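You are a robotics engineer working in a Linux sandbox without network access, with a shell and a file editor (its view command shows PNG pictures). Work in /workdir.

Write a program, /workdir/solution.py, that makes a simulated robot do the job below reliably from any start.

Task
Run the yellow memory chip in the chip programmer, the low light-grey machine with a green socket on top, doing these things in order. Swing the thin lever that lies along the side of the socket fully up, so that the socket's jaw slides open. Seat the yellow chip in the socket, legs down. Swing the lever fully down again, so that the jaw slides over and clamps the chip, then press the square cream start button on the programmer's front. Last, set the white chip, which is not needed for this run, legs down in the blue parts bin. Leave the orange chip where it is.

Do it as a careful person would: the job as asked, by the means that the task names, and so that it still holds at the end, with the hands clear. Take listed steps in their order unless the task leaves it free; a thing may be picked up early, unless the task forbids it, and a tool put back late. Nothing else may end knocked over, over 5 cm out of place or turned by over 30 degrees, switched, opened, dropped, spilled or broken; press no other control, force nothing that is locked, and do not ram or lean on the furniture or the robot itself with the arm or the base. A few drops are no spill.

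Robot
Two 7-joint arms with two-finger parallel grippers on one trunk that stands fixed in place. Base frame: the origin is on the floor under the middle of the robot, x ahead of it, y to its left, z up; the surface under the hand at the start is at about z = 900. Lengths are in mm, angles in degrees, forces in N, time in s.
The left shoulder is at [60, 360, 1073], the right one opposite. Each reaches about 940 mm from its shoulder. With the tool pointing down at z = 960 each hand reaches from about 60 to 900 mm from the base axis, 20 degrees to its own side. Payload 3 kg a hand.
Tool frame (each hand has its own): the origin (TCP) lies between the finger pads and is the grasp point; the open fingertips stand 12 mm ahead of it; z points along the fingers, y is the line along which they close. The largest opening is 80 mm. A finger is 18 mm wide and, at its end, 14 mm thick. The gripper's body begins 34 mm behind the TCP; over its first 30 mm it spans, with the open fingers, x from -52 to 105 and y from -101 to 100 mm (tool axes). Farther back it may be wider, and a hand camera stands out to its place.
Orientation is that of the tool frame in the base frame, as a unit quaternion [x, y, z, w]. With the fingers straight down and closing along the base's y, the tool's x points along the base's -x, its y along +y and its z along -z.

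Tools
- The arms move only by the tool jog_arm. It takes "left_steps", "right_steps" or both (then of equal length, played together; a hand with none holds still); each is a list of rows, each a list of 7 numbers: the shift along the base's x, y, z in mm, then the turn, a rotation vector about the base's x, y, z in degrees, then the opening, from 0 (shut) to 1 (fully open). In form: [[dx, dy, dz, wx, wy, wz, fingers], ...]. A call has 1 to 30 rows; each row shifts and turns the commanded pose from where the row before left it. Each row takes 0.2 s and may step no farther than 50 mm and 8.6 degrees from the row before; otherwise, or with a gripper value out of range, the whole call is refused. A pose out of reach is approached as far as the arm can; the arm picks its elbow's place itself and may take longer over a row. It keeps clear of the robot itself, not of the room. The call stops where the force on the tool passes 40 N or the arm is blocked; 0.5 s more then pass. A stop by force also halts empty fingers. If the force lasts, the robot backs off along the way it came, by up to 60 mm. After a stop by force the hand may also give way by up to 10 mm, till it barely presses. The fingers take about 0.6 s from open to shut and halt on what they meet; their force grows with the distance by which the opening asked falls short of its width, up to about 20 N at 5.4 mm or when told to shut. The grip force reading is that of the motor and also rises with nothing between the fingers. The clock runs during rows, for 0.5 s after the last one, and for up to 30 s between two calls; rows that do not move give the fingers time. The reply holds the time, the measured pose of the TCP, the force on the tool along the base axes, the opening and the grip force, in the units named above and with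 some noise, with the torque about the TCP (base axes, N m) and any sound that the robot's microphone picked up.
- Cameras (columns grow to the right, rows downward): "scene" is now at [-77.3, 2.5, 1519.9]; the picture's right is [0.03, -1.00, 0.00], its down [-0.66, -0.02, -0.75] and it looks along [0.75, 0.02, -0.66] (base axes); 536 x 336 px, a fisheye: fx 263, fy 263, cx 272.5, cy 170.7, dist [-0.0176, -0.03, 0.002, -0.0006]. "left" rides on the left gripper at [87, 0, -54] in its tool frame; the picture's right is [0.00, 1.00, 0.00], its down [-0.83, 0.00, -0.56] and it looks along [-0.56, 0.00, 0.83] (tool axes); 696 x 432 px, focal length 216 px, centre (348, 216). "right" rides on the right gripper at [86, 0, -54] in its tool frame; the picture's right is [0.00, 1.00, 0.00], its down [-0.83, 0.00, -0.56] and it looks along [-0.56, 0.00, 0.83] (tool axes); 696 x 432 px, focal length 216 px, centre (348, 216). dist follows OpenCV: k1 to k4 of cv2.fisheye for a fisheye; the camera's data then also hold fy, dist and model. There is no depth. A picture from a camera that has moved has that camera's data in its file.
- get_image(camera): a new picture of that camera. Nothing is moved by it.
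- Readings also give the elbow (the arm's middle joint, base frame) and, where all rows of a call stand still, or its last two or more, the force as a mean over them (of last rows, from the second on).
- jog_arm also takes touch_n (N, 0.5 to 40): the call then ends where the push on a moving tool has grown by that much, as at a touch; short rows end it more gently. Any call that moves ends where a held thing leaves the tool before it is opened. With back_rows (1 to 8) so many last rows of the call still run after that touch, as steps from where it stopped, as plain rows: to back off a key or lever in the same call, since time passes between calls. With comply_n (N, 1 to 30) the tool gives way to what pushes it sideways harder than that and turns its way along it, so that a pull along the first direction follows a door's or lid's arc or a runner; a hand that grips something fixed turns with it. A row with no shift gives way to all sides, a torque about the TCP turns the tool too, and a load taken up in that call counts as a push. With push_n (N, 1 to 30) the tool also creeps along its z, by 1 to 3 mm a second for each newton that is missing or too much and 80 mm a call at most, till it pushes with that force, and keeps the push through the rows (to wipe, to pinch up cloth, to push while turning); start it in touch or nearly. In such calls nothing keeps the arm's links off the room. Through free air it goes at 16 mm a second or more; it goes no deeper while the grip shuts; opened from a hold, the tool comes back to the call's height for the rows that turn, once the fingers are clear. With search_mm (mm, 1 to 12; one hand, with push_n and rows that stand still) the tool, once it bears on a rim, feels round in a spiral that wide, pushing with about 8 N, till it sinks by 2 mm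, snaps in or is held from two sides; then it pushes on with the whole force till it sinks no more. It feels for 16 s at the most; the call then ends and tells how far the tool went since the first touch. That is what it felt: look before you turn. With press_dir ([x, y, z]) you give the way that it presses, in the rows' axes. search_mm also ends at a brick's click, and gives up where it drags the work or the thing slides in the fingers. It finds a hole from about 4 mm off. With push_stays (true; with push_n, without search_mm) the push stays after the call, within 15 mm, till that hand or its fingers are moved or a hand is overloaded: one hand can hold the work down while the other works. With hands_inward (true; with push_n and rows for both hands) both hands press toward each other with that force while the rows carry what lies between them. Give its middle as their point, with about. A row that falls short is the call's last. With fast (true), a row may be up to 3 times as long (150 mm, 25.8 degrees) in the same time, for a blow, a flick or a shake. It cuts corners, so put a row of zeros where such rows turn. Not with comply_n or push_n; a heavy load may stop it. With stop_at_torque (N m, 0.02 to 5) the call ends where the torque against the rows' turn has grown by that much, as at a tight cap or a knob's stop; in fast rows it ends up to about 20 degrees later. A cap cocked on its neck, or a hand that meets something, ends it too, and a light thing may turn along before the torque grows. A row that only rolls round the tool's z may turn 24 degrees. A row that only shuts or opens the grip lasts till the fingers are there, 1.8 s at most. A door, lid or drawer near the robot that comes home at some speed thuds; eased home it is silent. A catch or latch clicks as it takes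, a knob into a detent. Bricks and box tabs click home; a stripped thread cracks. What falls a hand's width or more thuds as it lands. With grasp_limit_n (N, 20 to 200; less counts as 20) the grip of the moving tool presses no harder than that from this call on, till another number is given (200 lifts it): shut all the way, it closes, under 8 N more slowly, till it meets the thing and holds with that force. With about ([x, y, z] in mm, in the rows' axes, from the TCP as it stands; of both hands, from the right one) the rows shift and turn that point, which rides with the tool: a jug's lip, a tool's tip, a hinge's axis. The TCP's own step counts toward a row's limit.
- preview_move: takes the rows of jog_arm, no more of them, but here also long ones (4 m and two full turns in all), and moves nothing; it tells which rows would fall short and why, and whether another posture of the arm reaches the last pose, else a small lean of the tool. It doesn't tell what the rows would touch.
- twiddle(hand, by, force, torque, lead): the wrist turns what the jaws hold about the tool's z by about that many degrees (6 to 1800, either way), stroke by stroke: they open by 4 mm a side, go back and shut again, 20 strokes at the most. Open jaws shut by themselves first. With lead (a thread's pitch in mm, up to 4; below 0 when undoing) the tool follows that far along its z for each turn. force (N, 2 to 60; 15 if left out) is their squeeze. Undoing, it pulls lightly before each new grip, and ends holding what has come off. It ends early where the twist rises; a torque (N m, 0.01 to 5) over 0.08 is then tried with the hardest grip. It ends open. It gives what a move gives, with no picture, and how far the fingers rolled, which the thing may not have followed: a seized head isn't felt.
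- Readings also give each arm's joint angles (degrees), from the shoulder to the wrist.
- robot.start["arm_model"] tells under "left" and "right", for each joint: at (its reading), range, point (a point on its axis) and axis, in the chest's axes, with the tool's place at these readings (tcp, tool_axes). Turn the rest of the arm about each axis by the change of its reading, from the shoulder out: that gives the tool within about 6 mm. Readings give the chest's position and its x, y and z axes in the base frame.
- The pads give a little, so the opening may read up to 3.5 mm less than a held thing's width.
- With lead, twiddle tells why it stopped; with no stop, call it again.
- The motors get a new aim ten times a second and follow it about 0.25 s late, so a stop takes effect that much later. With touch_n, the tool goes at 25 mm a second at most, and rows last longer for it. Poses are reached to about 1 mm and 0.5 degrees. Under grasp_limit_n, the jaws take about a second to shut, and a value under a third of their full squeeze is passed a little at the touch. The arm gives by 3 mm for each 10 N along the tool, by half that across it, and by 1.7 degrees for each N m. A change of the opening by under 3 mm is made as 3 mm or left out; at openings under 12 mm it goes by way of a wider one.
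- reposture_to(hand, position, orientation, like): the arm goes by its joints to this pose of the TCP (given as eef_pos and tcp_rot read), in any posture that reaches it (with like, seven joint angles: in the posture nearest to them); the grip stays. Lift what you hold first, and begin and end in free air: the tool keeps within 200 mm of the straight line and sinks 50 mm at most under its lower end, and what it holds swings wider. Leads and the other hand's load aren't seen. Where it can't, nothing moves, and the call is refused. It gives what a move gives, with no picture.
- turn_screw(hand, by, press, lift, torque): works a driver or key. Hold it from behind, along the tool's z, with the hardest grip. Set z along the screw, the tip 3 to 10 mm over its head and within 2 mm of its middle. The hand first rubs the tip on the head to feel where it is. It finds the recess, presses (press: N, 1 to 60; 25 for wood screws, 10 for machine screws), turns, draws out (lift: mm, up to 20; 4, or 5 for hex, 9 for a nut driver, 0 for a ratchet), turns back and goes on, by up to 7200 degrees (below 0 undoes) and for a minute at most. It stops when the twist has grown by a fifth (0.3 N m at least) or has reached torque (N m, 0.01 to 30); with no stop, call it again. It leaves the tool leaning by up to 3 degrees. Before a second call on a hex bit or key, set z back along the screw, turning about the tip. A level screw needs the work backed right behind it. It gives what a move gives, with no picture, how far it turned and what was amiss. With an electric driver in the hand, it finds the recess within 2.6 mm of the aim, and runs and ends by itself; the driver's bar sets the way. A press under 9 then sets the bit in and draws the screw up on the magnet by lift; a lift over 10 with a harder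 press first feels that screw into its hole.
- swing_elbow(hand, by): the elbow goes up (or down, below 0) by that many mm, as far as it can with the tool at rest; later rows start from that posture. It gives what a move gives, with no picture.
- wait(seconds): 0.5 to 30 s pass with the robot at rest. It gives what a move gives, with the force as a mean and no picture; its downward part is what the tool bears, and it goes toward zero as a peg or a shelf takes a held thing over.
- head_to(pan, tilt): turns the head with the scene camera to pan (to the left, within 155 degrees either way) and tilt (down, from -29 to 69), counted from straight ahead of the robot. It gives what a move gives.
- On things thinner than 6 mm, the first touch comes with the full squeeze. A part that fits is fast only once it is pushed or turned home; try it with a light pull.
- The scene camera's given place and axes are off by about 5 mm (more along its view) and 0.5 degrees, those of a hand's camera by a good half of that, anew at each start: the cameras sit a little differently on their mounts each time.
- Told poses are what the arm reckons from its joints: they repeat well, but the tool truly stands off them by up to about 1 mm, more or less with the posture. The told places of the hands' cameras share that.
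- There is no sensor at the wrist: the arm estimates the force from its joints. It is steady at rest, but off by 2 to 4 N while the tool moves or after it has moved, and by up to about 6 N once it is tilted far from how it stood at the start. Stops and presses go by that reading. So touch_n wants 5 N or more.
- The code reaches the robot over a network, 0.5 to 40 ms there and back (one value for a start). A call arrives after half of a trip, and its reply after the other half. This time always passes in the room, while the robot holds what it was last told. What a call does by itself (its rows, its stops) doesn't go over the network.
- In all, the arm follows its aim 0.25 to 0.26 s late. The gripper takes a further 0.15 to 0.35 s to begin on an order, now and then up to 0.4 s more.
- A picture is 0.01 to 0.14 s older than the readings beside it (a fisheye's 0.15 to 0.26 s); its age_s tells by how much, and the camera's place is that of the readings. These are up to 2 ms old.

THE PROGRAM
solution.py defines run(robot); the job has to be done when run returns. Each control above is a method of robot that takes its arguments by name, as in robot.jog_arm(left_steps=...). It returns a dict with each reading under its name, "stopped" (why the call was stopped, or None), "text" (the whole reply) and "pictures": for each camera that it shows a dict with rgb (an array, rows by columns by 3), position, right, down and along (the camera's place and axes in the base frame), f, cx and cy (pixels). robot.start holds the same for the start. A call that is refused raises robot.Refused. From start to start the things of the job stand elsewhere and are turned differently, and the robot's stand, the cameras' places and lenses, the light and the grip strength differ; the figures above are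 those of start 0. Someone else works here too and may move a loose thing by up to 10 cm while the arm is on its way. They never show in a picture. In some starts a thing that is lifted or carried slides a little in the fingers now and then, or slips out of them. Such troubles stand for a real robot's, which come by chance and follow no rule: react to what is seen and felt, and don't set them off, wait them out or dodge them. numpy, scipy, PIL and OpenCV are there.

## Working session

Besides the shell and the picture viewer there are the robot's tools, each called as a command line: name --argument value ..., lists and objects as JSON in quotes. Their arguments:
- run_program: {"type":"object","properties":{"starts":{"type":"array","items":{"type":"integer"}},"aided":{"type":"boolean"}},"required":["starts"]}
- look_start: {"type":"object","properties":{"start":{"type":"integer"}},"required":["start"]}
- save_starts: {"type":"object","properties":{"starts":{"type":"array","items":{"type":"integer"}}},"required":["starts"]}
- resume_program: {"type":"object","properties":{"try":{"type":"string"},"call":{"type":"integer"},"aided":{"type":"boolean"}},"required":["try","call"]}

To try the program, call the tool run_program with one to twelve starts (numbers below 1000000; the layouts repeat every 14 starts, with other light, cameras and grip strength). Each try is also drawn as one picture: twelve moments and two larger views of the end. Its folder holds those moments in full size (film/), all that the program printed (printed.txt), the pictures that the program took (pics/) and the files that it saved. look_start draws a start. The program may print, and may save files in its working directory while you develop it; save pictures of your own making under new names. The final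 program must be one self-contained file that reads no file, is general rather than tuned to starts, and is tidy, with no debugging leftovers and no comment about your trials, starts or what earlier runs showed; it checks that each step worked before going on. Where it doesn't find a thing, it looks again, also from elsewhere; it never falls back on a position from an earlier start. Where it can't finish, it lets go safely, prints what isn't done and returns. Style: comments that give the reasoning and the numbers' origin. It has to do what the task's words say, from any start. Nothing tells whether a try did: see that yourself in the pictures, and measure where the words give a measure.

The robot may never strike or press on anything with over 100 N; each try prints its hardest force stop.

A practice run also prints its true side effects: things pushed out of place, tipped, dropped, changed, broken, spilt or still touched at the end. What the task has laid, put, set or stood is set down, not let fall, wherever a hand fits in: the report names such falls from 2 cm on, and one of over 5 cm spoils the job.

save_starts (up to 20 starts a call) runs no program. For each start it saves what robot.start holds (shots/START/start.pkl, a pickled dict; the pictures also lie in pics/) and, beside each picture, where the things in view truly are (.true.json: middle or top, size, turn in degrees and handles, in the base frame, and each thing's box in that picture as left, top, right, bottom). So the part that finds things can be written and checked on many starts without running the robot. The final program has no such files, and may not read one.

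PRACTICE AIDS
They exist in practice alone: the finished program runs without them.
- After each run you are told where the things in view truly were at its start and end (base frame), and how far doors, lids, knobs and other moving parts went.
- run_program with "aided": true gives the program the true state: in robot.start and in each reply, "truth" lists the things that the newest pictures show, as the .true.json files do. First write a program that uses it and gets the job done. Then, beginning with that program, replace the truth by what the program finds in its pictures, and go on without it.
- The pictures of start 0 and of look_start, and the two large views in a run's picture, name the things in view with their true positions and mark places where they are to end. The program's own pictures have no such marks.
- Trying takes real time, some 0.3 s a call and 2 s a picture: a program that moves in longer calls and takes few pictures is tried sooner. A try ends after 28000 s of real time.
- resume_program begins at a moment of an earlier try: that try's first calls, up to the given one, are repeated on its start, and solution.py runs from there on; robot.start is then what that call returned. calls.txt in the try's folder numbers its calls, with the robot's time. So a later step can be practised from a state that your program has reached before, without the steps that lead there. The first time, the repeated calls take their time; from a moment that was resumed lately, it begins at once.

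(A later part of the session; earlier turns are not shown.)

View /workdir/pics/v.png

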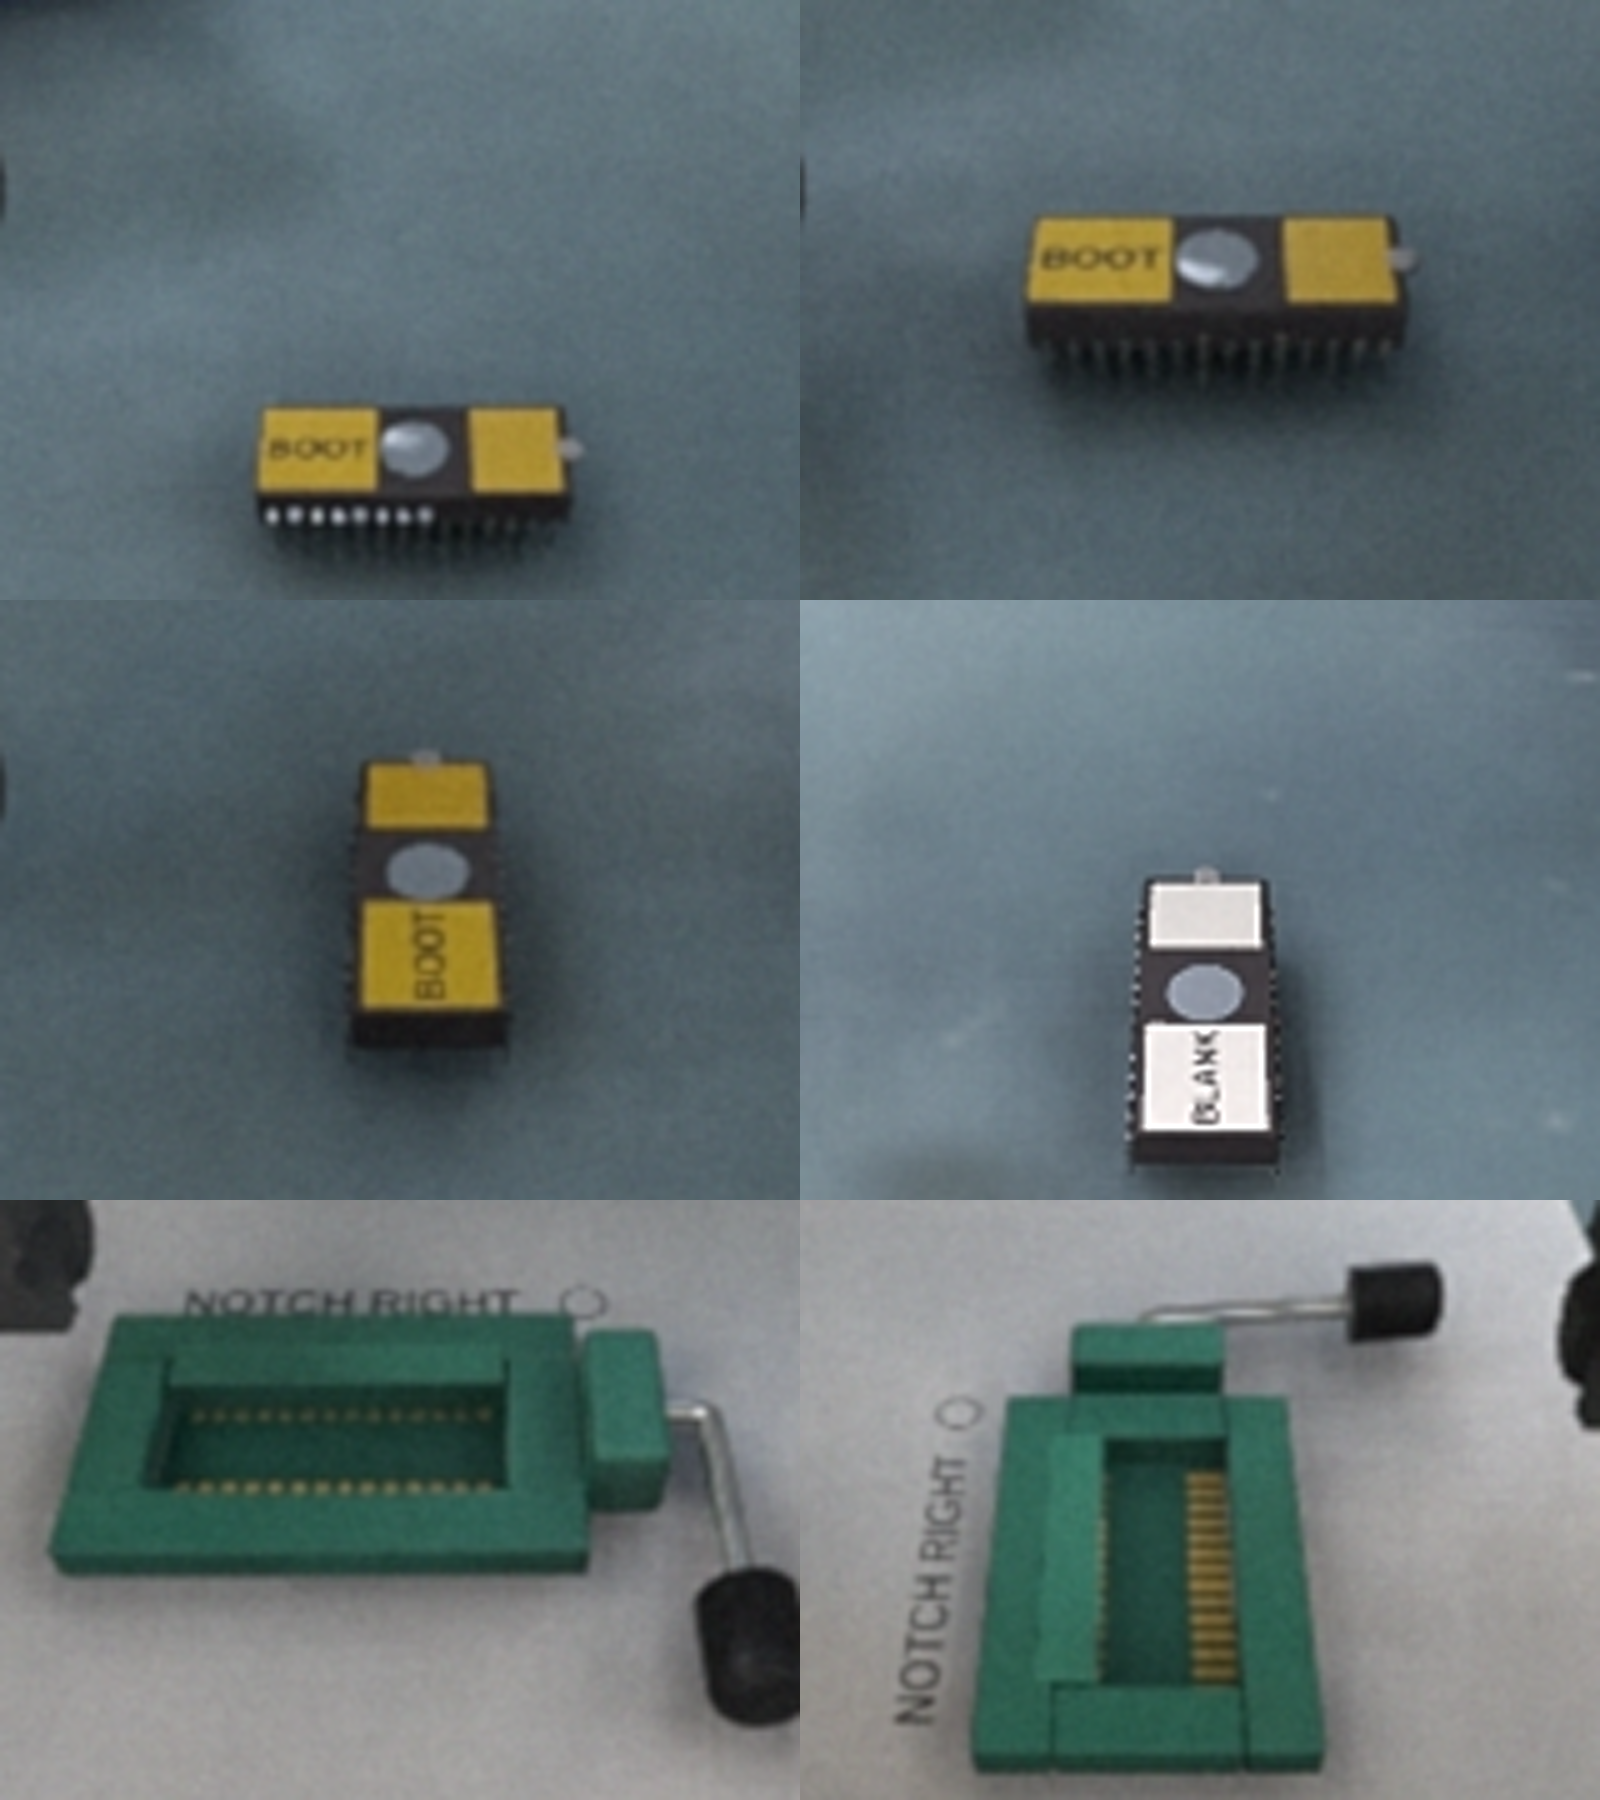

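View /workdir/pics/v2.png

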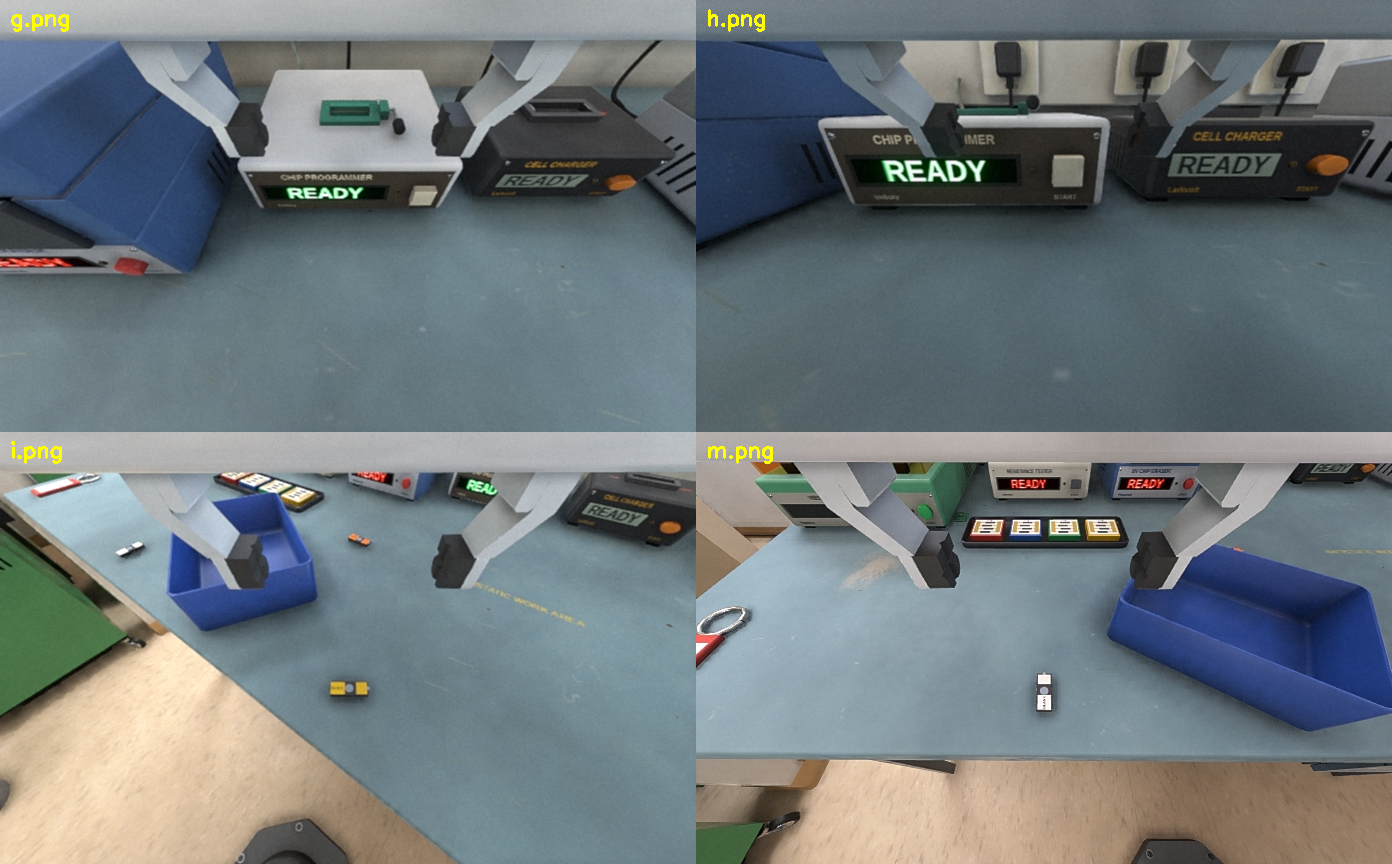

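```bash
cd /workdir; cat > geo.py <<'E'
import numpy as np, cv2, pickle
u=np.array([1,-1,0])/2**.5; v=np.array([1,1,0])/2**.5; z=np.array([0,0,1.])
def load(f):
    r=pickle.load(open(f,'rb')); return list(r['pictures'].values())[0]
def proj(p,X):
    d=np.asarray(X,float)-p['position']
    a=d@p['along']
    return np.stack([p['cx']+p['f']*(d@p['right'])/a,p['cy']+p['f']*(d@p['down'])/a],-1)
def ortho(p,O,ex,ey,w,h,s):
    # picture x along ex, picture y along ey; O in the centre
    xs=(np.arange(int(w*s))-w*s/2)/s; ys=(np.arange(int(h*s))-h*s/2)/s
    X=np.asarray(O,float)+xs[None,:,None]*ex+ys[:,None,None]*ey
    q=proj(p,X).astype(np.float32)
    return cv2.remap(p['rgb'],q[...,0],q[...,1],cv2.INTER_CUBIC)
def grid(im,w,h,s,step=10):
    im=im.copy()
    for x in range(-int(w/2//step)*step,int(w/2)+1,step):
        for y in range(-int(h/2//step)*step,int(h/2)+1,step):
            cv2.drawMarker(im,(int(x*s+w*s/2),int(y*s+h*s/2)),(255,0,0) if x or y else (255,255,0),cv2.MARKER_CROSS,7,1)
    return im
E
python3 - <<'E'
from geo import *
ims=[]
for n in 'cdef':
    p=load(f'runs/002_start0/{n}.pkl')
    im=ortho(p,np.array([743,-671,970])-10*v-10*u,-v,-u,100,80,8)
    ims.append(grid(im,100,80,8))
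cv2.imwrite('pics/v.png',np.vstack([np.hstack(ims[:2]),np.hstack(ims[2:])])[:,:,::-1])
r=pickle.load(open('runs/002_start0/d.pkl','rb'))
print(r['truth'])
E
```

```text
[{'name': 'socket lever', 'centre': [696.0, -682.0, 972.0], 'handles': [[690.0, -677.0, 973.0]], 'moves': 'turns', 'axis': [-0.71, -0.71, 0.0], 'pivot': [714.0, -700.0, 970.0], 'now': 85.0, 'shut_open': [0.0, 85.0]}, {'name': 'boot memory chip', 'centre': [363.0, -279.0, 905.0], 'size': [37.0, 16.0, 9.0], 'yaw': -100.0, 'tilt': 0, 'foot_top_z': [900.0, 909.0]}, {'name': 'chip socket', 'top': [743.0, -671.0, 964.0], 'size': [38.0, 20.0], 'yaw': -135.0}, {'name': 'chip programmer start button', 'centre': [645.0, -664.0, 933.0], 'handles': [[643.0, -662.0, 933.0]], 'moves': 'slides', 'axis': [0.71, -0.71, 0.0], 'now': -0.0, 'shut_open': [0.0, 3.0]}, {'name': 'blank memory chip', 'centre': [658.0, 21.0, 905.0], 'size': [37.0, 16.0, 9.0], 'yaw': -45.0, 'tilt': 0, 'foot_top_z': [900.0, 909.0]}, {'name': 'parts bin', 'top': [577.0, -169.0, 904.0], 'size': [170.0, 120.0], 'yaw': 12.0}, {'name': 'socket jaw', 'centre': [749.0, -678.0, 967.0], 'moves': 'slides', 'axis': [-0.71, 0.71, 0.0], 'now': 4.3, 'shut_open': [0.0, 4.0]}, {'name': 'chip programmer', 'centre': [753.0, -682.0, 937.0], 'size': [170.0, 180.0, 74.0], 'yaw': -45.0, 'tilt': 0, 'foot_top_z': [900.0, 974.0]}, {'name': 'chip programmer cord', 'centre': [833.0, -776.0, 931.0], 'corners': [[855.0, -782.0, 929.0], [782.0, -775.0, 922.0], [785.0, -778.0, 916.0], [856.0, -783.0, 943.0]], 'top_z': 1000.0}, {'name': 'programmer data cord', 'centre': [893.0, -727.0, 955.0], 'corners': [[926.0, -742.0, 1010.0], [850.0, -707.0, 930.0], [850.0, -707.0, 930.0], [926.0, -742.0, 1010.0]], 'top_z': 1010.0}, {'name': 'cell charger', 'centre': [605.0, -816.0, 934.0], 'size':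 [120.0, 150.0, 69.0], 'yaw': -45.0, 'tilt': 0, 'foot_top_z': [900.0, 969.0]}, {'name': 'chip eraser start button', 'centre': [755.0, -463.0, 933.0], 'handles': [[752.0, -460.0, 933.0]], 'moves': 'slides', 'axis': [0.71, -0.71, 0.0], 'now': -0.0, 'shut_open': [0.0, 3.0]}, {'name': 'chip eraser', 'centre': [870.0, -495.0, 967.0], 'size': [200.0, 170.0, 135.0], 'yaw': -45.0, 'tilt': 0, 'foot_top_z': [900.0, 1035.0]}, {'name': 'eraser drawer', 'centre': [840.0, -465.0, 973.0], 'handles': [[777.0, -401.0, 988.0]], 'moves': 'slides', 'axis': [-0.71, 0.71, 0.0], 'now': 0.0, 'shut_open': [0.0, 115.0]}, {'name': 'chip eraser cord', 'centre': [977.0, -615.0, 929.0], 'corners': [[1007.0, -632.0, 950.0], [911.0, -596.0, 922.0], [911.0, -596.0, 922.0], [1007.0, -632.0, 943.0]], 'top_z': 1000.0}, {'name': 'chip eraser plug', 'centre': [1013.0, -638.0, 1030.0], 'size': [36.0, 40.0, 43.0], 'yaw': -135.0, 'tilt': 90, 'foot_top_z': [1010.0, 1050.0]}]
```

View /workdir/pics/v.png

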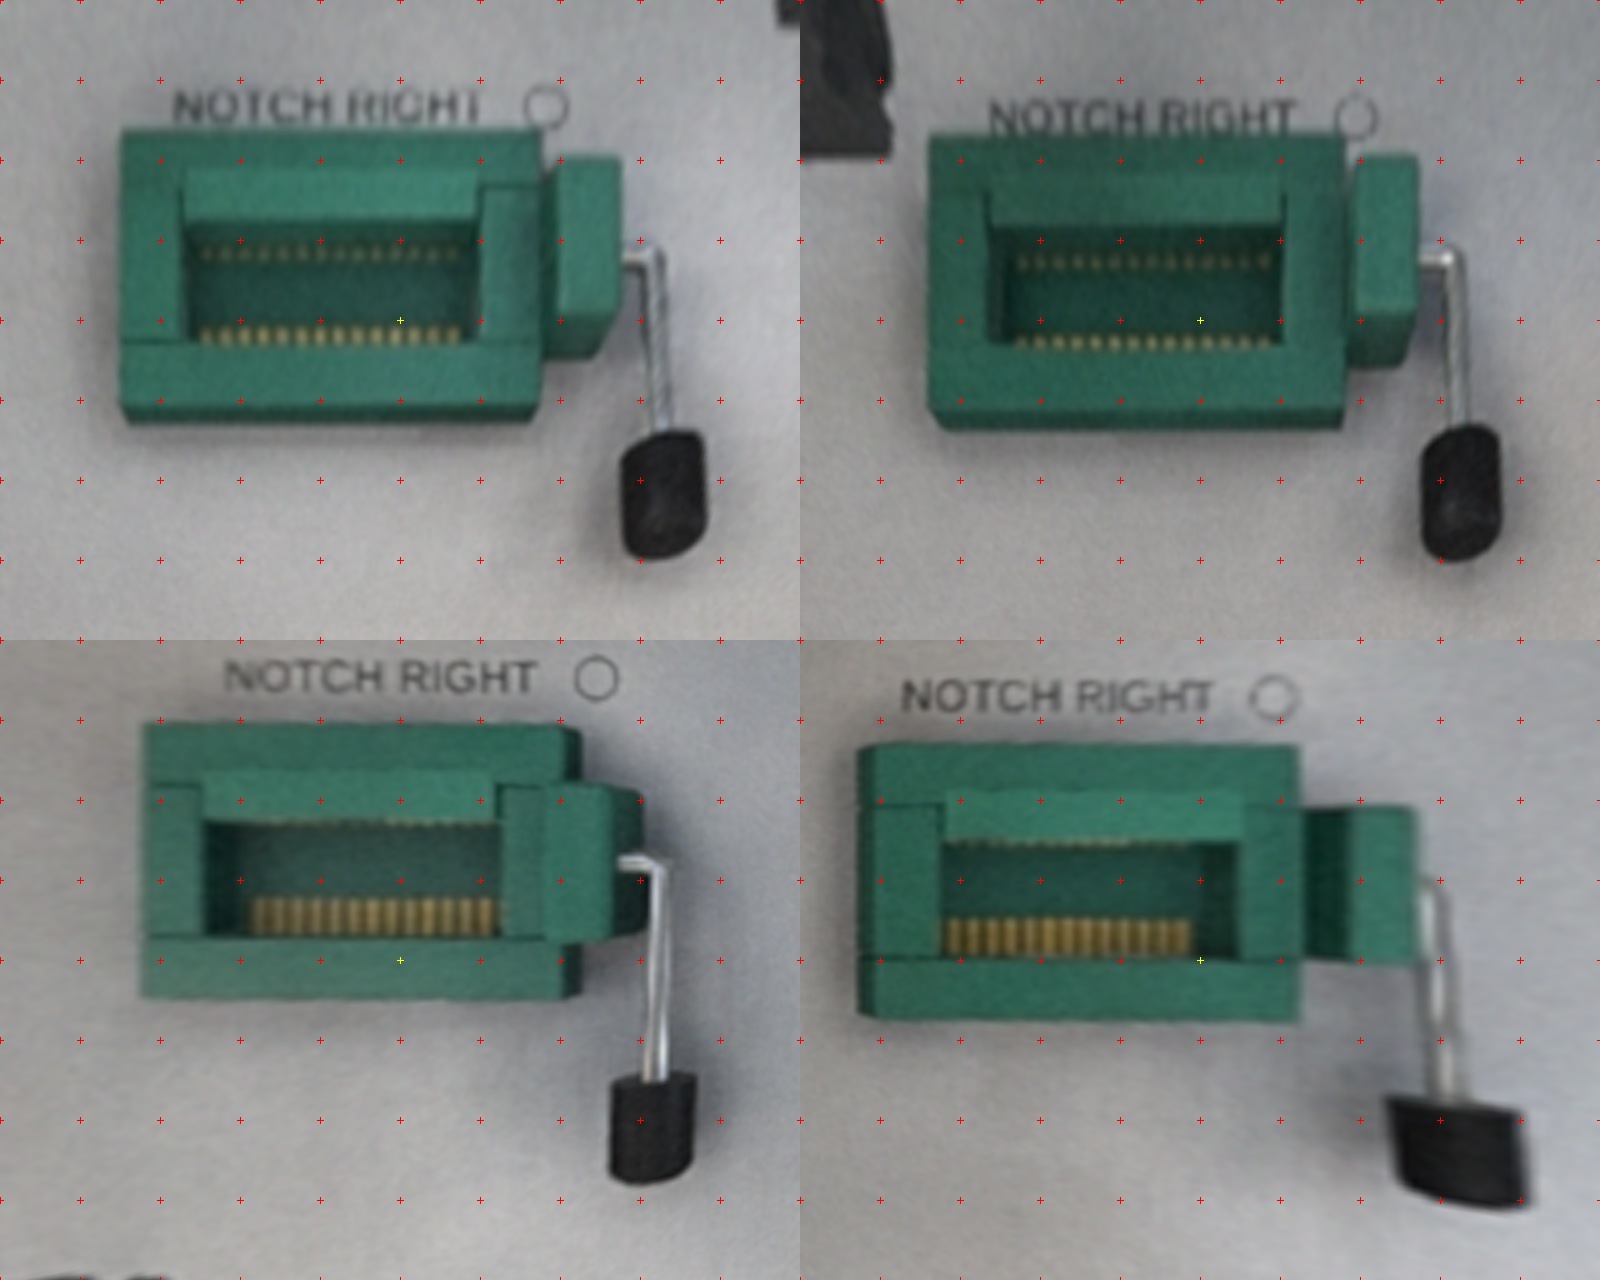

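```bash
cd /workdir; cat > lib0.py <<'E'
import numpy as np, cv2, pickle
from scipy.spatial.transform import Rotation as Rot
np.set_printoptions(precision=1,suppress=True)
u=np.array([1,-1,0])/2**.5; v=np.array([1,1,0])/2**.5; z=np.array([0,0,1.])
def down(yaw, pitch=0.0):
    R0=np.diag([-1.,1,-1])
    return Rot.from_euler('z',yaw,degrees=True).as_matrix()@Rot.from_euler('y',-pitch,degrees=True).as_matrix()@R0
def uvz(p): return np.array([p@u,p@v,p[2]])
class B:
    def __init__(s,robot):
        s.r=robot; s.last=robot.start
        if 'right_eef_pos' not in s.last: s.last=robot.wait(seconds=0.5)
        s.g={h:min(1,s.last[h+'_grip_width']/80) for h in('left','right')}; s.n=0
        s.cmd={h:s.pose(h) for h in('left','right')}; s.O=np.zeros(3)
    def pose(s,h):
        return np.array(s.last[h+'_eef_pos'],float),Rot.from_quat(s.last[h+'_tcp_rot']).as_matrix()
    def path(s,h,poses,g=None,step=45,tag='',**kw):
        p0,R0=s.cmd[h]
        if g is not None:s.g[h]=g/80
        rows=[]
        for p,R in poses:
            if R is None:R=R0
            p=np.array(p,float)
            d=p-p0; w=Rot.from_matrix(R@R0.T).as_rotvec(degrees=True)
            n=int(max(1,np.ceil(np.linalg.norm(d)/step),np.ceil(np.linalg.norm(w)/8)))
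            rows+=[[*map(float,d/n),*map(float,w/n),s.g[h]]]*n
            p0,R0=p,R
        s.cmd[h]=(p0,R0)
        for i in range(0,len(rows),30):
            s.last=s.r.jog_arm(**{h+'_steps':rows[i:i+30]},**kw)
            if s.last['stopped']:
                s.cmd[h]=s.pose(h); break
        p1,R1=s.pose(h)
        extra=[l for l in s.last['text'].split('\n') if not l.startswith(('left_','right_','chest','head','time','right joints','left joints'))]
        print(tag,h[0],'t%.1f'%s.last['time'],'at',uvz(p1-s.O),'err',uvz(p1-p0),Rot.from_matrix(R1@R0.T).as_rotvec(degrees=True),'F',uvz(np.array(s.last[h+'_ft_force'])),'w',s.last[h+'_grip_width'],s.last[h+'_gripper_force'],s.last['stopped'] or '',extra or '')
        return s.last
    def move(s,h,p,R=None,g=None,**kw): return s.path(h,[(p,R)],g,**kw)
    def grip(s,h,g,**kw): return s.path(h,[s.cmd[h]],g,**kw)
    def shot(s,cam,name):
        r=s.r.get_image(camera=cam)
        r['reading']={k:x for k,x in s.last.items() if k not in('pictures','truth')}
        pickle.dump(r,open(name+'.pkl','wb'))
        cv2.imwrite(name+'.png',r['pictures'][cam]['rgb'][:,:,::-1])
        for t in r.get('truth',[]):
            if t['name'] in('socket lever','socket jaw'): print('    ',name,t['name'],t['now'])
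            if t['name'] in('boot memory chip',): print('    ',name,t['name'],uvz(np.array(t['centre'])-s.O),t['yaw'],t['tilt'],t['foot_top_z'])
        return r
E
cat lib0.py > solution.py; cat >> solution.py <<'E'
def run(robot):
    b=B(robot); h='right'
    S=np.array([743,-671,964.]); b.O=S
    b.move(h,S-60*u+120*z,down(-45),g=0)
    b.shot(h,'a')
    b.move(h,S-45*u+25*z)
    for i in range(2):
        r=robot.wait(seconds=0.5); print(uvz(np.array(r['right_eef_pos'])-S))
    for i in range(6): b.move(h,b.cmd[h][0]+0.4*u,tag='u')
    for i in range(6): b.move(h,b.cmd[h][0]-0.4*u,tag='-u')
    for i in range(5): b.move(h,b.cmd[h][0]+0.4*v,tag='v')
    for i in range(5): b.move(h,b.cmd[h][0]-0.4*v,tag='-v')
    r=b.move(h,S-45*u+5*z,touch_n=5,step=1,tag='lid'); print(r['text'])
    b.grip(h,0)
    b.move(h,S-45*u+25*z)
    b.move(h,S-16*u+25*z)
    b.move(h,S-16*u+8*z,touch_n=5,step=1,tag='rim'); b.shot(h,'b')
    b.move(h,S-16*u+40*z)
    P=S-41.3*v+6*z
    def knob(a,r=33): return P+r*(np.cos(np.radians(a))*z-np.sin(np.radians(a))*u)
    b.move(h,knob(85)+30*z,g=26)
    b.move(h,knob(85)+7*z); b.shot(h,'c')
    b.grip(h,0); b.shot(h,'d')
    for a0,a1 in ((85,70),(70,50),(50,30),(30,10),(10,0),(0,-4)):
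        b.path(h,[(knob(a)+7*z,None) for a in np.linspace(a0,a1,5)[1:]],tag=str(a1)); b.shot(h,'e%d'%a1)
    b.grip(h,26); b.shot(h,'f')
    b.move(h,knob(0)+40*z,g=26); b.grip(h,80); b.shot(h,'g')
    b.move(h,S+60*z,down(-135)); b.shot(h,'h')
    b.move(h,S+30*z,down(-135)); b.shot(h,'i')
E
```

```text
(no output)
```

run_program --starts '[0]' --aided true

```text
start 0: the program ran to its end; ended at 49 s after 60 calls; force stops 0; side effects: none; picture: runs/003_start0/film.png
truly, at the start (base frame, mm): boot memory chip middle [363.0, -279.0, 905.0], turned -100.0 degrees; chip socket top [743.0, -671.0, 964.0], turned -135.0 degrees; chip programmer start button middle [645.0, -664.0, 933.0], slid to -0.0 (shut 0.0, open 3.0); blank memory chip middle [658.0, 21.0, 905.0], turned -45.0 degrees; parts bin top [577.0, -169.0, 904.0], turned 12.0 degrees; rechargeable cell middle [261.0, -692.0, 907.0], turned -135.0 degrees; air nozzle middle [343.0, -746.0, 913.0], turned -135.0 degrees; rechargeable cell middle [288.0, -718.0, 907.0], turned -135.0 degrees; test memory chip middle [619.0, -343.0, 905.0], turned -135.0 degrees; cell charger start button middle [525.0, -806.0, 933.0], slid to -0.0 (shut 0.0, open 3.0); air nozzle middle [308.0, -781.0, 913.0], turned -135.0 degrees; chip eraser start button middle [755.0, -463.0, 933.0], slid to -0.0 (shut 0.0, open 3.0); socket jaw middle [749.0, -678.0, 967.0], slid to 4.3 (shut 0.0, open 4.0); cell charger middle [605.0, -816.0, 934.0], turned -45.0 degrees; resistor substrate middle [795.0, -251.0, 909.0], turned -135.0 degrees
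truly, at the end (base frame, mm): socket lever middle [713.0, -700.0, 996.0], turned to 4.2 degrees (shut 0.0, open 85.0); boot memory chip middle [363.0, -279.0, 905.0], turned -100.0 degrees; chip socket top [743.0, -672.0, 964.0], turned -135.0 degrees; blank memory chip middle [658.0, 21.0, 905.0], turned -45.0 degrees; parts bin top [577.0, -169.0, 904.0], turned 12.0 degrees; socket jaw middle [752.0, -681.0, 967.0], slid to 0.2 (shut 0.0, open 4.0); chip programmer middle [754.0, -683.0, 937.0], turned -45.0 degrees; chip programmer cord middle [833.0, -776.0, 931.0]; programmer data cord middle [893.0, -727.0, 955.0]; cell charger middle [605.0, -816.0, 934.0], turned -45.0 degrees; chip eraser start button middle [755.0, -463.0, 933.0], slid to -0.0 (shut 0.0, open 3.0); chip eraser middle [870.0, -495.0, 967.0], turned -45.0 degrees; eraser drawer middle [840.0, -465.0, 973.0], slid to 0.0 (shut 0.0, open 115.0); cell charger cord middle [685.0, -908.0, 929.0]; chip eraser plug middle [1013.0, -638.0, 1030.0], turned -135.0 degrees; test memory chip middle [619.0, -343.0, 905.0], turned -135.0 degrees
truly, parts that move: chip programmer start button slides from 0 (shut) to 3 (open) mm: -0 at the start, -0 to -0 on the way, -0 at the end; cell charger start button slides from 0 (shut) to 3 (open) mm: -0 at the start, -0 to -0 on the way, -0 at the end; chip eraser start button slides from 0 (shut) to 3 (open) mm: -0 at the start, -0 to -0 on the way, -0 at the end; socket jaw slides from 0 (shut) to 4 (open) mm: 4.3 at the start, 0.2 to 4.3 on the way, 0.2 at the end; eraser drawer slides from 0 (shut) to 115 (open) mm: 0 at the start, 0 to 0 on the way, 0 at the end; socket lever turns from 0 (shut) to 85 (open) degrees: 85 at the start, 4.2 to 85 on the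 way, 4.2 at the end
-0.3  0. ] [-0.   0.3  0. ] F [-1.5  1.6  0.9] w 9.6 19.7  
     d socket lever 85.0
     d boot memory chip [-545.9    8.5  -59. ] -100.0 0 [900.0, 909.0]
     d socket jaw 4.3
70 r t35.6 at [-31.9 -41.8  23.2] err [-0.9 -0.5 -1.1] [0.  0.4 0. ] F [-2.2  0.2 -1.4] w 9.6 20.3  
     e70 socket lever 74.3
     e70 boot memory chip [-545.9    8.5  -59. ] -100.0 0 [900.0, 909.0]
     e70 socket jaw 3.8
50 r t36.9 at [-26.  -41.9  34.5] err [-0.7 -0.6  0.3] [0.  0.4 0. ] F [-3.7  1.4 -0.4] w 9.6 19.5  
     e50 socket lever 55.6
     e50 boot memory chip [-545.9    8.5  -59. ] -100.0 0 [900.0, 909.0]
     e50 socket jaw 2.8
30 r t38.3 at [-17.4 -41.9  42.9] err [-0.9 -0.6  1.3] [0.1 0.2 0. ] F [-2.7  0.7  2.6] w 9.6 19.9  
     e30 socket lever 37.0
     e30 boot memory chip [-545.9    8.5  -59. ] -100.0 0 [900.0, 909.0]
     e30 socket jaw 1.9
10 r t39.6 at [ -5.5 -41.7  48.7] err [ 0.2 -0.4  3.2] [-0.1  0.1 -0.1] F [-3.4  1.4  5.5] w 9.6 20.1  
     e10 socket lever 17.0
     e10 boot memory chip [-545.9    8.5  -59. ] -100.0 0 [900.0, 909.0]
     e10 socket jaw 0.9
0 r t40.9 at [ -0.4 -41.9  49.9] err [-0.4 -0.6  3.9] [-0.1  0.1 -0.1] F [-2.7  0.6  6.3] w 9.6 20.1  
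     e0 socket lever 8.7
     e0 boot memory chip [-545.9    8.5  -59. ] -100.0 0 [900.0, 909.0]
     e0 socket jaw 0.4
-4 r t42.3 at [  2.4 -41.9  50.1] err [ 0.1 -0.6  4.2] [-0.1  0.1 -0.1] F [-2.1  0.2  4.5] w 9.6 20.0  
     e-4 socket lever 4.6
     e-4 boot memory chip [-545.9    8.5  -59. ] -100.0 0 [900.0, 909.0]
     e-4 socket jaw 0.2
 r t43.2 at [  2.3 -41.6  46. ] err [-0.  -0.3  0.1] [-0.2  0.1 -0.2] F [ 2.4  1.1 -0.4] w 25.6 0.0  
     f socket lever 4.2
     f boot memory chip [-545.9    8.5  -59. ] -100.0 0 [900.0, 909.0]
     f socket jaw 0.2
 r t44.0 at [  0.4 -41.9  77.8] err [ 0.4 -0.6 -1.2] [-0.2  0.2 -0.1] F [-0.4  1.4  0.2] w 25.6 0.1  
 r t45.5 at [  0.3 -41.6  78.8] err [ 0.3 -0.3 -0.2] [-0.2  0.2 -0.1] F [-0.6  1.4  0.4] w 80.0 0.0  
     g socket lever 4.2
     g boot memory chip [-545.9    8.5  -59. ] -100.0 0 [900.0, 909.0]
     g socket jaw 0.2
 r t48.4 at [-0.3 -1.3 59.7] err [-0.3 -1.3 -0.3] [-0.1 -0.   0. ] F [ 1.1  2.  -0.7] w 80.0 0.1  
     h socket lever 4.2
     h boot memory chip [-545.9    8.5  -59. ] -100.0 0 [900.0, 909.0]
     h socket jaw 0.2
 r t49.1 at [-0.6 -1.4 30. ] err [-0.6 -1.4  0. ] [-0.1 -0.   0.2] F [0.5 1.3 0.4] w 80.0 0.0  
     i socket lever 4.2
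     i boot memory chip [-545.9    8.5  -59. ] -100.0 0 [900.0, 909.0]
     i socket jaw 0.2
```

```bash
cd /workdir/runs/003_start0; grep -v "^left_\|^chest\|^head" printed.txt | head -56 | cut -c1-220; python3 - <<'E'
import cv2,numpy as np
def crop(f,x,y,w,h,s):
    im=cv2.imread(f)[::-1,::-1]
    return cv2.resize(im[y:y+h,x:x+w],None,fx=s,fy=s,interpolation=cv2.INTER_CUBIC)
a=np.hstack([crop(f,258,70,180,130,3) for f in ('b.png','c.png','d.png')])
b=np.hstack([crop(f,258,70,180,130,3) for f in ('e50.png','e-4.png','f.png')])
c=np.hstack([crop('g.png',258,120,180,130,3),crop('h.png',258,120,180,130,3),crop('i.png',258,90,180,130,3)])
cv2.imwrite('../../pics/v.png',np.vstack([a,b,c]))
E
```

```text
 r t2.2 at [-59.3  -0.3 119.9] err [ 0.7 -0.3 -0.1] [ 0.3  0.  -0.3] F [0.4 2.1 1. ] w 0.0 15.5  
     a socket lever 85.0
     a boot memory chip [-545.9    8.5  -59. ] -100.0 0 [900.0, 909.0]
     a socket jaw 4.3
 r t3.5 at [-44.9  -0.2  24.6] err [ 0.1 -0.2 -0.4] [ 0.3 -0.1 -0. ] F [ 1.1 -0.3  0.2] w 0.0 15.5  
[-45.1  -0.1  25. ]
[-45.1  -0.1  25. ]
u r t6.2 at [-43.6  -0.1  25. ] err [ 1.  -0.1  0. ] [ 0.2 -0.2 -0. ] F [0.3 1.6 0.5] w 0.0 15.1  
u r t6.9 at [-44.2   0.1  25.3] err [0.  0.1 0.3] [ 0.2 -0.2 -0. ] F [-0.2  1.2  0.8] w 0.0 14.6  
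u r t7.6 at [-43.7  -0.8  25.5] err [ 0.1 -0.8  0.5] [ 0.2 -0.2 -0. ] F [-0.2  1.2  1.1] w 0.0 15.6  
u r t8.3 at [-43.   -0.3  25.4] err [ 0.4 -0.3  0.4] [ 0.2 -0.2 -0. ] F [-2.2  1.8  0.5] w 0.0 15.7  
u r t9.0 at [-42.9  -0.4  25.2] err [ 0.1 -0.4  0.2] [ 0.2 -0.2 -0. ] F [-2.2  1.8  0.4] w 0.0 15.3  
u r t9.7 at [-43.   -0.3  25.3] err [-0.4 -0.3  0.3] [ 0.2 -0.2 -0. ] F [-2.2  1.9  0.4] w 0.0 15.6  
-u r t10.4 at [-42.9  -0.4  25.3] err [ 0.1 -0.4  0.3] [ 0.2 -0.2 -0. ] F [-2.1  1.8  0.6] w 0.0 15.5  
-u r t11.2 at [-43.   -0.3  25.3] err [ 0.4 -0.3  0.3] [ 0.2 -0.2 -0. ] F [-2.2  1.9  0.5] w 0.0 15.0  
-u r t11.9 at [-43.   -0.3  25.3] err [ 0.8 -0.3  0.3] [ 0.2 -0.2 -0. ] F [-2.2  1.8  0.5] w 0.0 15.4  
-u r t12.6 at [-43.8  -0.1  25. ] err [ 0.4 -0.1  0. ] [ 0.2 -0.2 -0. ] F [-1.1  0.6  0.1] w 0.0 15.5  
-u r t13.3 at [-43.8  -0.4  25.1] err [ 0.8 -0.4  0.1] [ 0.2 -0.2 -0. ] F [-0.9  0.6  0.1] w 0.0 15.5  
-u r t14.0 at [-45.3  -0.6  25. ] err [-0.3 -0.6  0. ] [ 0.2 -0.2 -0. ] F [-0.1 -0.8  0.2] w 0.0 15.2  
v r t14.7 at [-44.7   0.6  24.9] err [ 0.3  0.2 -0.1] [ 0.2 -0.2 -0. ] F [0.6 0.9 1.1] w 0.0 16.0  
v r t15.4 at [-44.6   0.5  24.8] err [ 0.4 -0.3 -0.2] [ 0.2 -0.2 -0. ] F [0.6 1.  0.9] w 0.0 15.3  
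v r t16.1 at [-45.2   1.1  25. ] err [-0.2 -0.1  0. ] [ 0.2 -0.2 -0. ] F [0.  0.7 0.6] w 0.0 15.6  
v r t16.9 at [-44.3   1.9  25.3] err [0.7 0.3 0.3] [ 0.2 -0.2 -0. ] F [-0.2  0.4  1.1] w 0.0 14.8  
v r t17.6 at [-44.3   1.9  25. ] err [ 0.7 -0.1  0. ] [ 0.2 -0.2 -0. ] F [-0.2  0.2  1.1] w 0.0 15.6  
-v r t18.3 at [-44.3   1.9  25.1] err [0.7 0.3 0.1] [ 0.2 -0.2 -0. ] F [-0.2  0.2  1. ] w 0.0 15.7  
-v r t19.0 at [-45.2   1.1  24.7] err [-0.2 -0.1 -0.3] [ 0.2 -0.2 -0. ] F [0.1 1.  1.7] w 0.0 15.3  
-v r t19.7 at [-44.5   0.2  25.1] err [ 0.5 -0.6  0.1] [ 0.2 -0.2 -0. ] F [-0.3  1.   0.8] w 0.0 15.7  
-v r t20.4 at [-44.5   0.3  25. ] err [ 0.5 -0.1  0. ] [ 0.2 -0.2 -0. ] F [-0.3  1.   0.7] w 0.0 15.7  
-v r t21.1 at [-44.5   0.4  25.1] err [0.5 0.4 0.1] [ 0.2 -0.2 -0. ] F [-0.4  1.1  0.8] w 0.0 15.3  
lid r t25.1 at [-44.9  -0.2  12.5] err [ 0.1 -0.2  7.5] [ 0.2 -0.2 -0. ] F [0.8 1.4 1. ] w 0.0 15.0 stopped in row 17 (right hand): the force on the tool changed by as much as was asked; the commanded pose now lies on th
time: 25.1
right_eef_pos: [711.1, -639.4, 976.5]
right_tcp_rot: [0.383, 0.924, 0.002, 0.001]
right_ft_force: [1.6, 0.4, 1.0]
right_torque: [0.1, 0.25, -0.1]
right_grip_width: 0.0
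right_gripper_force: 15.0
right_joint angles: [-20.7, 33.4, -3.3, 84.7, 2.4, 61.8, 20.5]
right_elbow: [285.0, -450.0, 1291.0]
right joints allow a turn about the tool's z of: [110.0, -250.0]
stopped in row 17 (right hand): the force on the tool changed by as much as was asked; the commanded pose now lies on the row's line, as far along as the tool got
 r t25.8 at [-44.9  -0.2  12.5] err [0. 0. 0.] [0. 0. 0.] F [0.6 1.4 1. ] w 0.0 15.4  
 r t26.5 at [-44.5  -0.6  24.3] err [ 0.5 -0.6 -0.7] [0. 0. 0.] F [-1.3  1.3  0.7] w 0.0 15.6  
 r t27.4 at [-15.7  -0.4  24. ] err [ 0.3 -0.4 -1. ] [0.1 0.1 0. ] F [-0.1  0.4  0.3] w 0.0 15.3  
rim r t30.2 at [-15.6   0.4  17.6] err [0.4 0.4 9.6] [0. 0. 0.] F [0.4 0.1 0.9] w 0.0 14.9 stopped in row 11 (right hand): the force on the tool changed by as much as was asked; the commanded pose now lies on the row's l
     b socket lever 85.0
     b boot memory chip [-545.9    8.5  -59. ] -100.0 0 [900.0, 909.0]
 r t31.1 at [-16.7  -0.6  39.3] err [-0.7 -0.6 -0.7] [-0.1  0.3  0. ] F [-0.1  2.4  1. ] w 0.0 15.4  
 r t32.3 at [-33.4 -41.6  38.7] err [-0.5 -0.3 -0.2] [-0.1  0.3  0. ] F [-0.9  1.6  0.1] w 26.0 0.1  
 r t33.1 at [-33.3 -41.5  14.9] err [-0.4 -0.2 -1. ] [-0.   0.3  0. ] F [-0.4  1.3  0.7] w 26.0 0.0  
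     c socket lever 85.0
     c boot memory chip [-545.9    8.5  -59. ] -100.0 0 [900.0, 909.0]
     c socket jaw 4.3
 r t34.3 at [-33.4 -41.6  15.9] err [-0.6 -0.3  0. ] [-0.   0.3  0. ] F [-1.5  1.6  0.9] w 9.6 19.7  
     d socket lever 85.0
     d boot memory chip [-545.9    8.5  -59. ] -100.0 0 [900.0, 909.0]
```

View /workdir/pics/v.png

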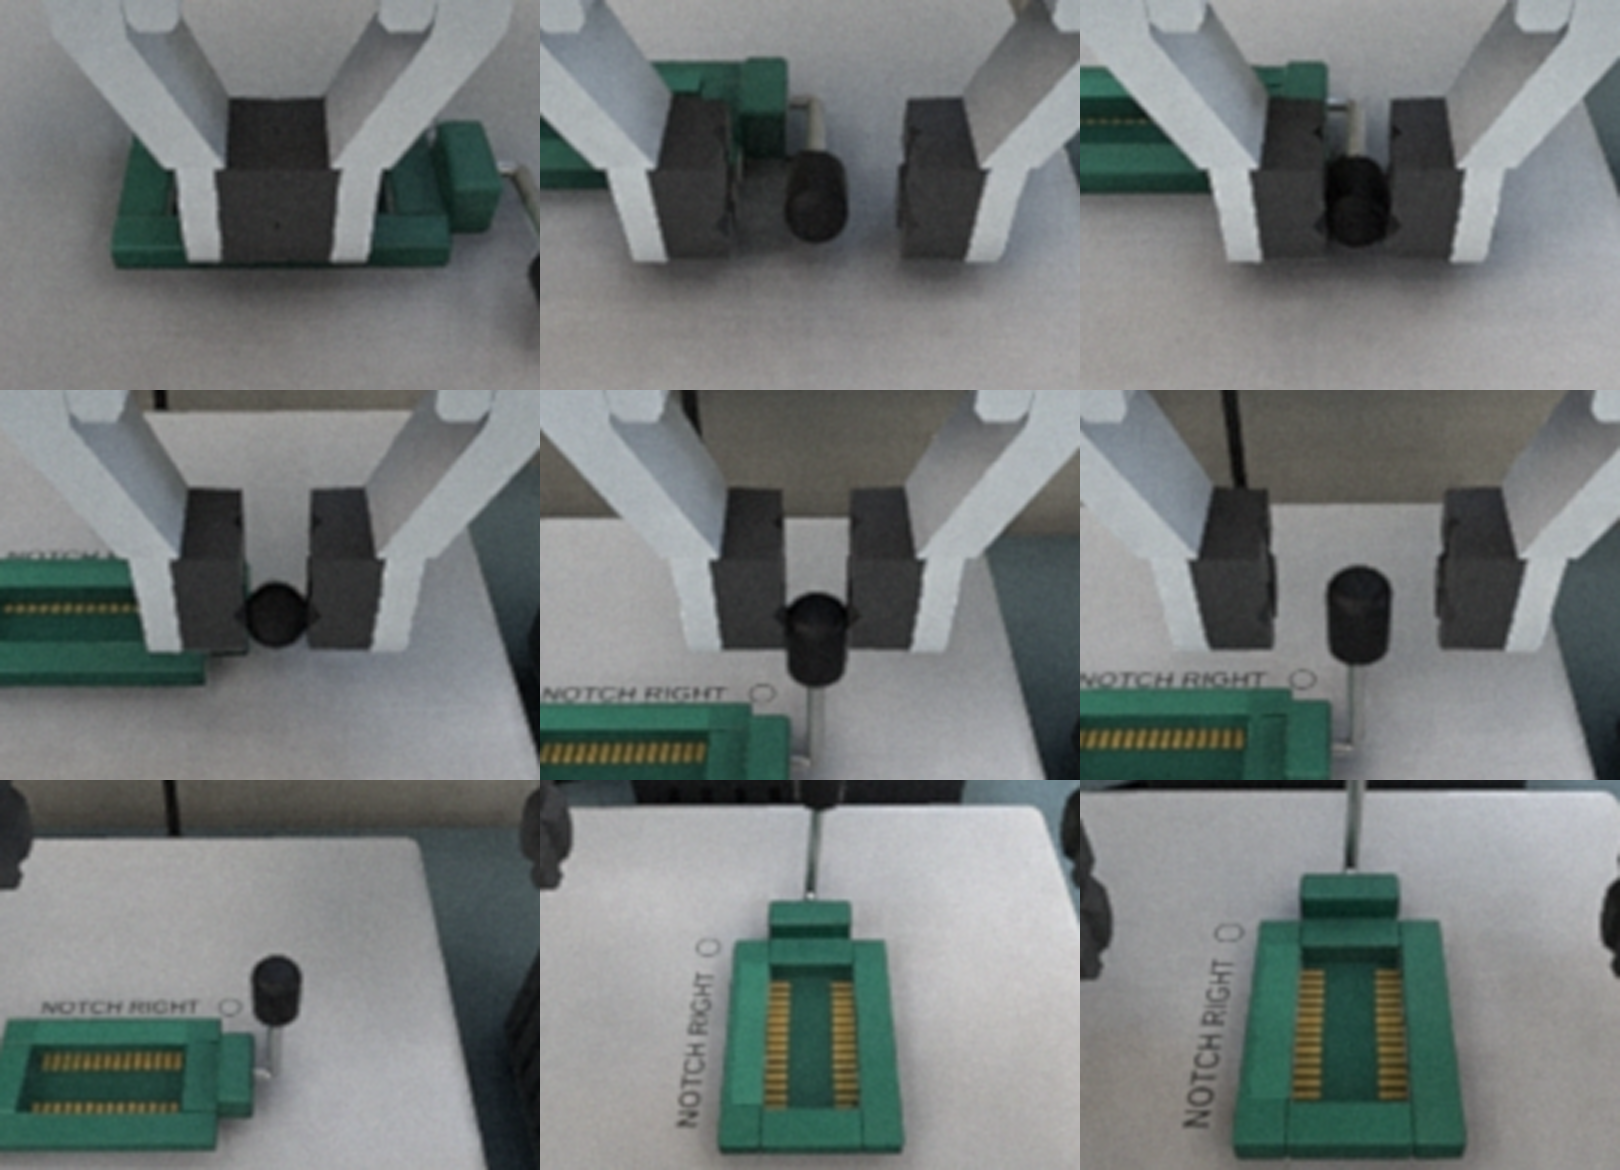

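```bash
cd /workdir; sed -i "s/s.last\['stopped'\] or '',extra or ''/(s.last['stopped'] or '')[:70],[e for e in extra if not e.startswith('stopped')] or ''/" lib0.py
sed -i "s/if t\['name'\] in('socket lever','socket jaw'): print('    ',name,t\['name'\],t\['now'\])/if t['name'] in('socket lever','chip programmer start button') and t['now']: print('    ',name,t['name'],t['now'])/" lib0.py
cat lib0.py > solution.py; cat >> solution.py <<'E'
def run(robot):
    b=B(robot); h='right'
    S=np.array([742.6,-671.5,964.]); b.O=S
    def fine(p):
        for i in range(5):
            e=p-b.pose(h)[0]
            if np.abs(e).max()<0.35: break
            b.move(h,b.cmd[h][0]+0.7*e,tag='fine')
    def T(r,n): return [t for t in r['truth'] if t['name']==n][0]
    b.move(h,S-60*u+120*z,down(-45),g=26)
    P=S-41.3*v+6*z
    def knob(a,r=33): return P+r*(np.cos(np.radians(a))*z-np.sin(np.radians(a))*u)
    b.move(h,knob(85)+30*z,g=26)
    b.move(h,knob(85)+6.5*z)
    b.grip(h,0)
    b.path(h,[(knob(a,33+3*(85-a)/85)+6.5*z,None) for a in np.linspace(85,40,8)[1:]])
    b.path(h,[(knob(a,33+3*(85-a)/85)+6.5*z,None) for a in np.linspace(40,-3,8)[1:]])
    b.grip(h,26); b.shot(h,'a')
    b.move(h,knob(0)-25*u+10*z); b.grip(h,0)
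    b.move(h,knob(0)-10*u+10*z,step=1,touch_n=5,tag='push'); b.shot(h,'b')
    b.move(h,knob(0)-25*u+10*z); 
    b.move(h,S-60*u+120*z,g=40)
    C=np.array([363,-279,900.])
    b.move(h,C+120*z,down(-100)); 
    b.move(h,C+40*z); b.shot(h,'c')
    b.move(h,C+17*z); fine(C+17*z); b.shot(h,'d')
    b.grip(h,0); b.shot(h,'e')
    b.move(h,C+60*z); b.shot(h,'f')
    b.move(h,S-150*u+60*z,down(-135))
    b.move(h,S+60*z)
    b.move(h,S+26*z); fine(S+26*z); b.shot(h,'g')
    b.move(h,S+13*z,step=1,touch_n=5,tag='seat'); b.shot(h,'h')
    b.grip(h,26); b.shot(h,'i')
    b.move(h,S+35*z); b.grip(h,0)
    b.move(h,S+17*z,step=1,touch_n=5,tag='press')
    b.move(h,S+60*z,g=60); b.shot(h,'j')
    b.move(h,S+80*z,down(-45)); b.shot(h,'k')
    b.move(h,knob(0)+30*z,g=26)
    b.move(h,knob(0)+6.5*z)
    b.grip(h,0)
    b.path(h,[(knob(a)+6.5*z,None) for a in np.linspace(0,45,8)[1:]])
    b.path(h,[(knob(a)+6.5*z,None) for a in np.linspace(45,80,8)[1:]])
    b.grip(h,26); b.shot(h,'l')
    b.move(h,knob(85)+30*z); b.grip(h,0)
    b.move(h,knob(85)+13*z,step=1,touch_n=5,tag='down'); b.shot(h,'m')
    b.move(h,knob(85)+50*z); b.shot(h,'n')
    Bt=np.array([642.7,-662.3,933.]); R=down(-45,25); tip=R@np.array([-9,0,12.])
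    b.move(h,Bt-40*u+80*z-tip,R)
    b.move(h,Bt-15*u-tip,R); b.shot(h,'o')
    b.move(h,Bt+1*u-tip,R,step=1,touch_n=8,tag='btn'); b.shot(h,'p')
    for i in range(4):
        b.move(h,b.cmd[h][0]+1*u,tag='btn'); b.shot(h,'p%d'%i)
    b.move(h,Bt-30*u-tip,R); 
    b.move(h,S-130*u+60*z,down(-45),g=80); b.shot(h,'q')
    robot.wait(seconds=3); b.shot(h,'r')
    robot.wait(seconds=10); b.shot(h,'s')
    Bn=np.array([577,-169,904.])
    b.move('left',[600,150,1150])
    b.move(h,Bn+200*z,down(12)); b.shot(h,'t')
    b.move(h,Bn+130*z,down(12)); b.shot(h,'u')
    b.move(h,Bn+130*z,down(102)); b.shot(h,'v')
E
```

```text
(no output)
```

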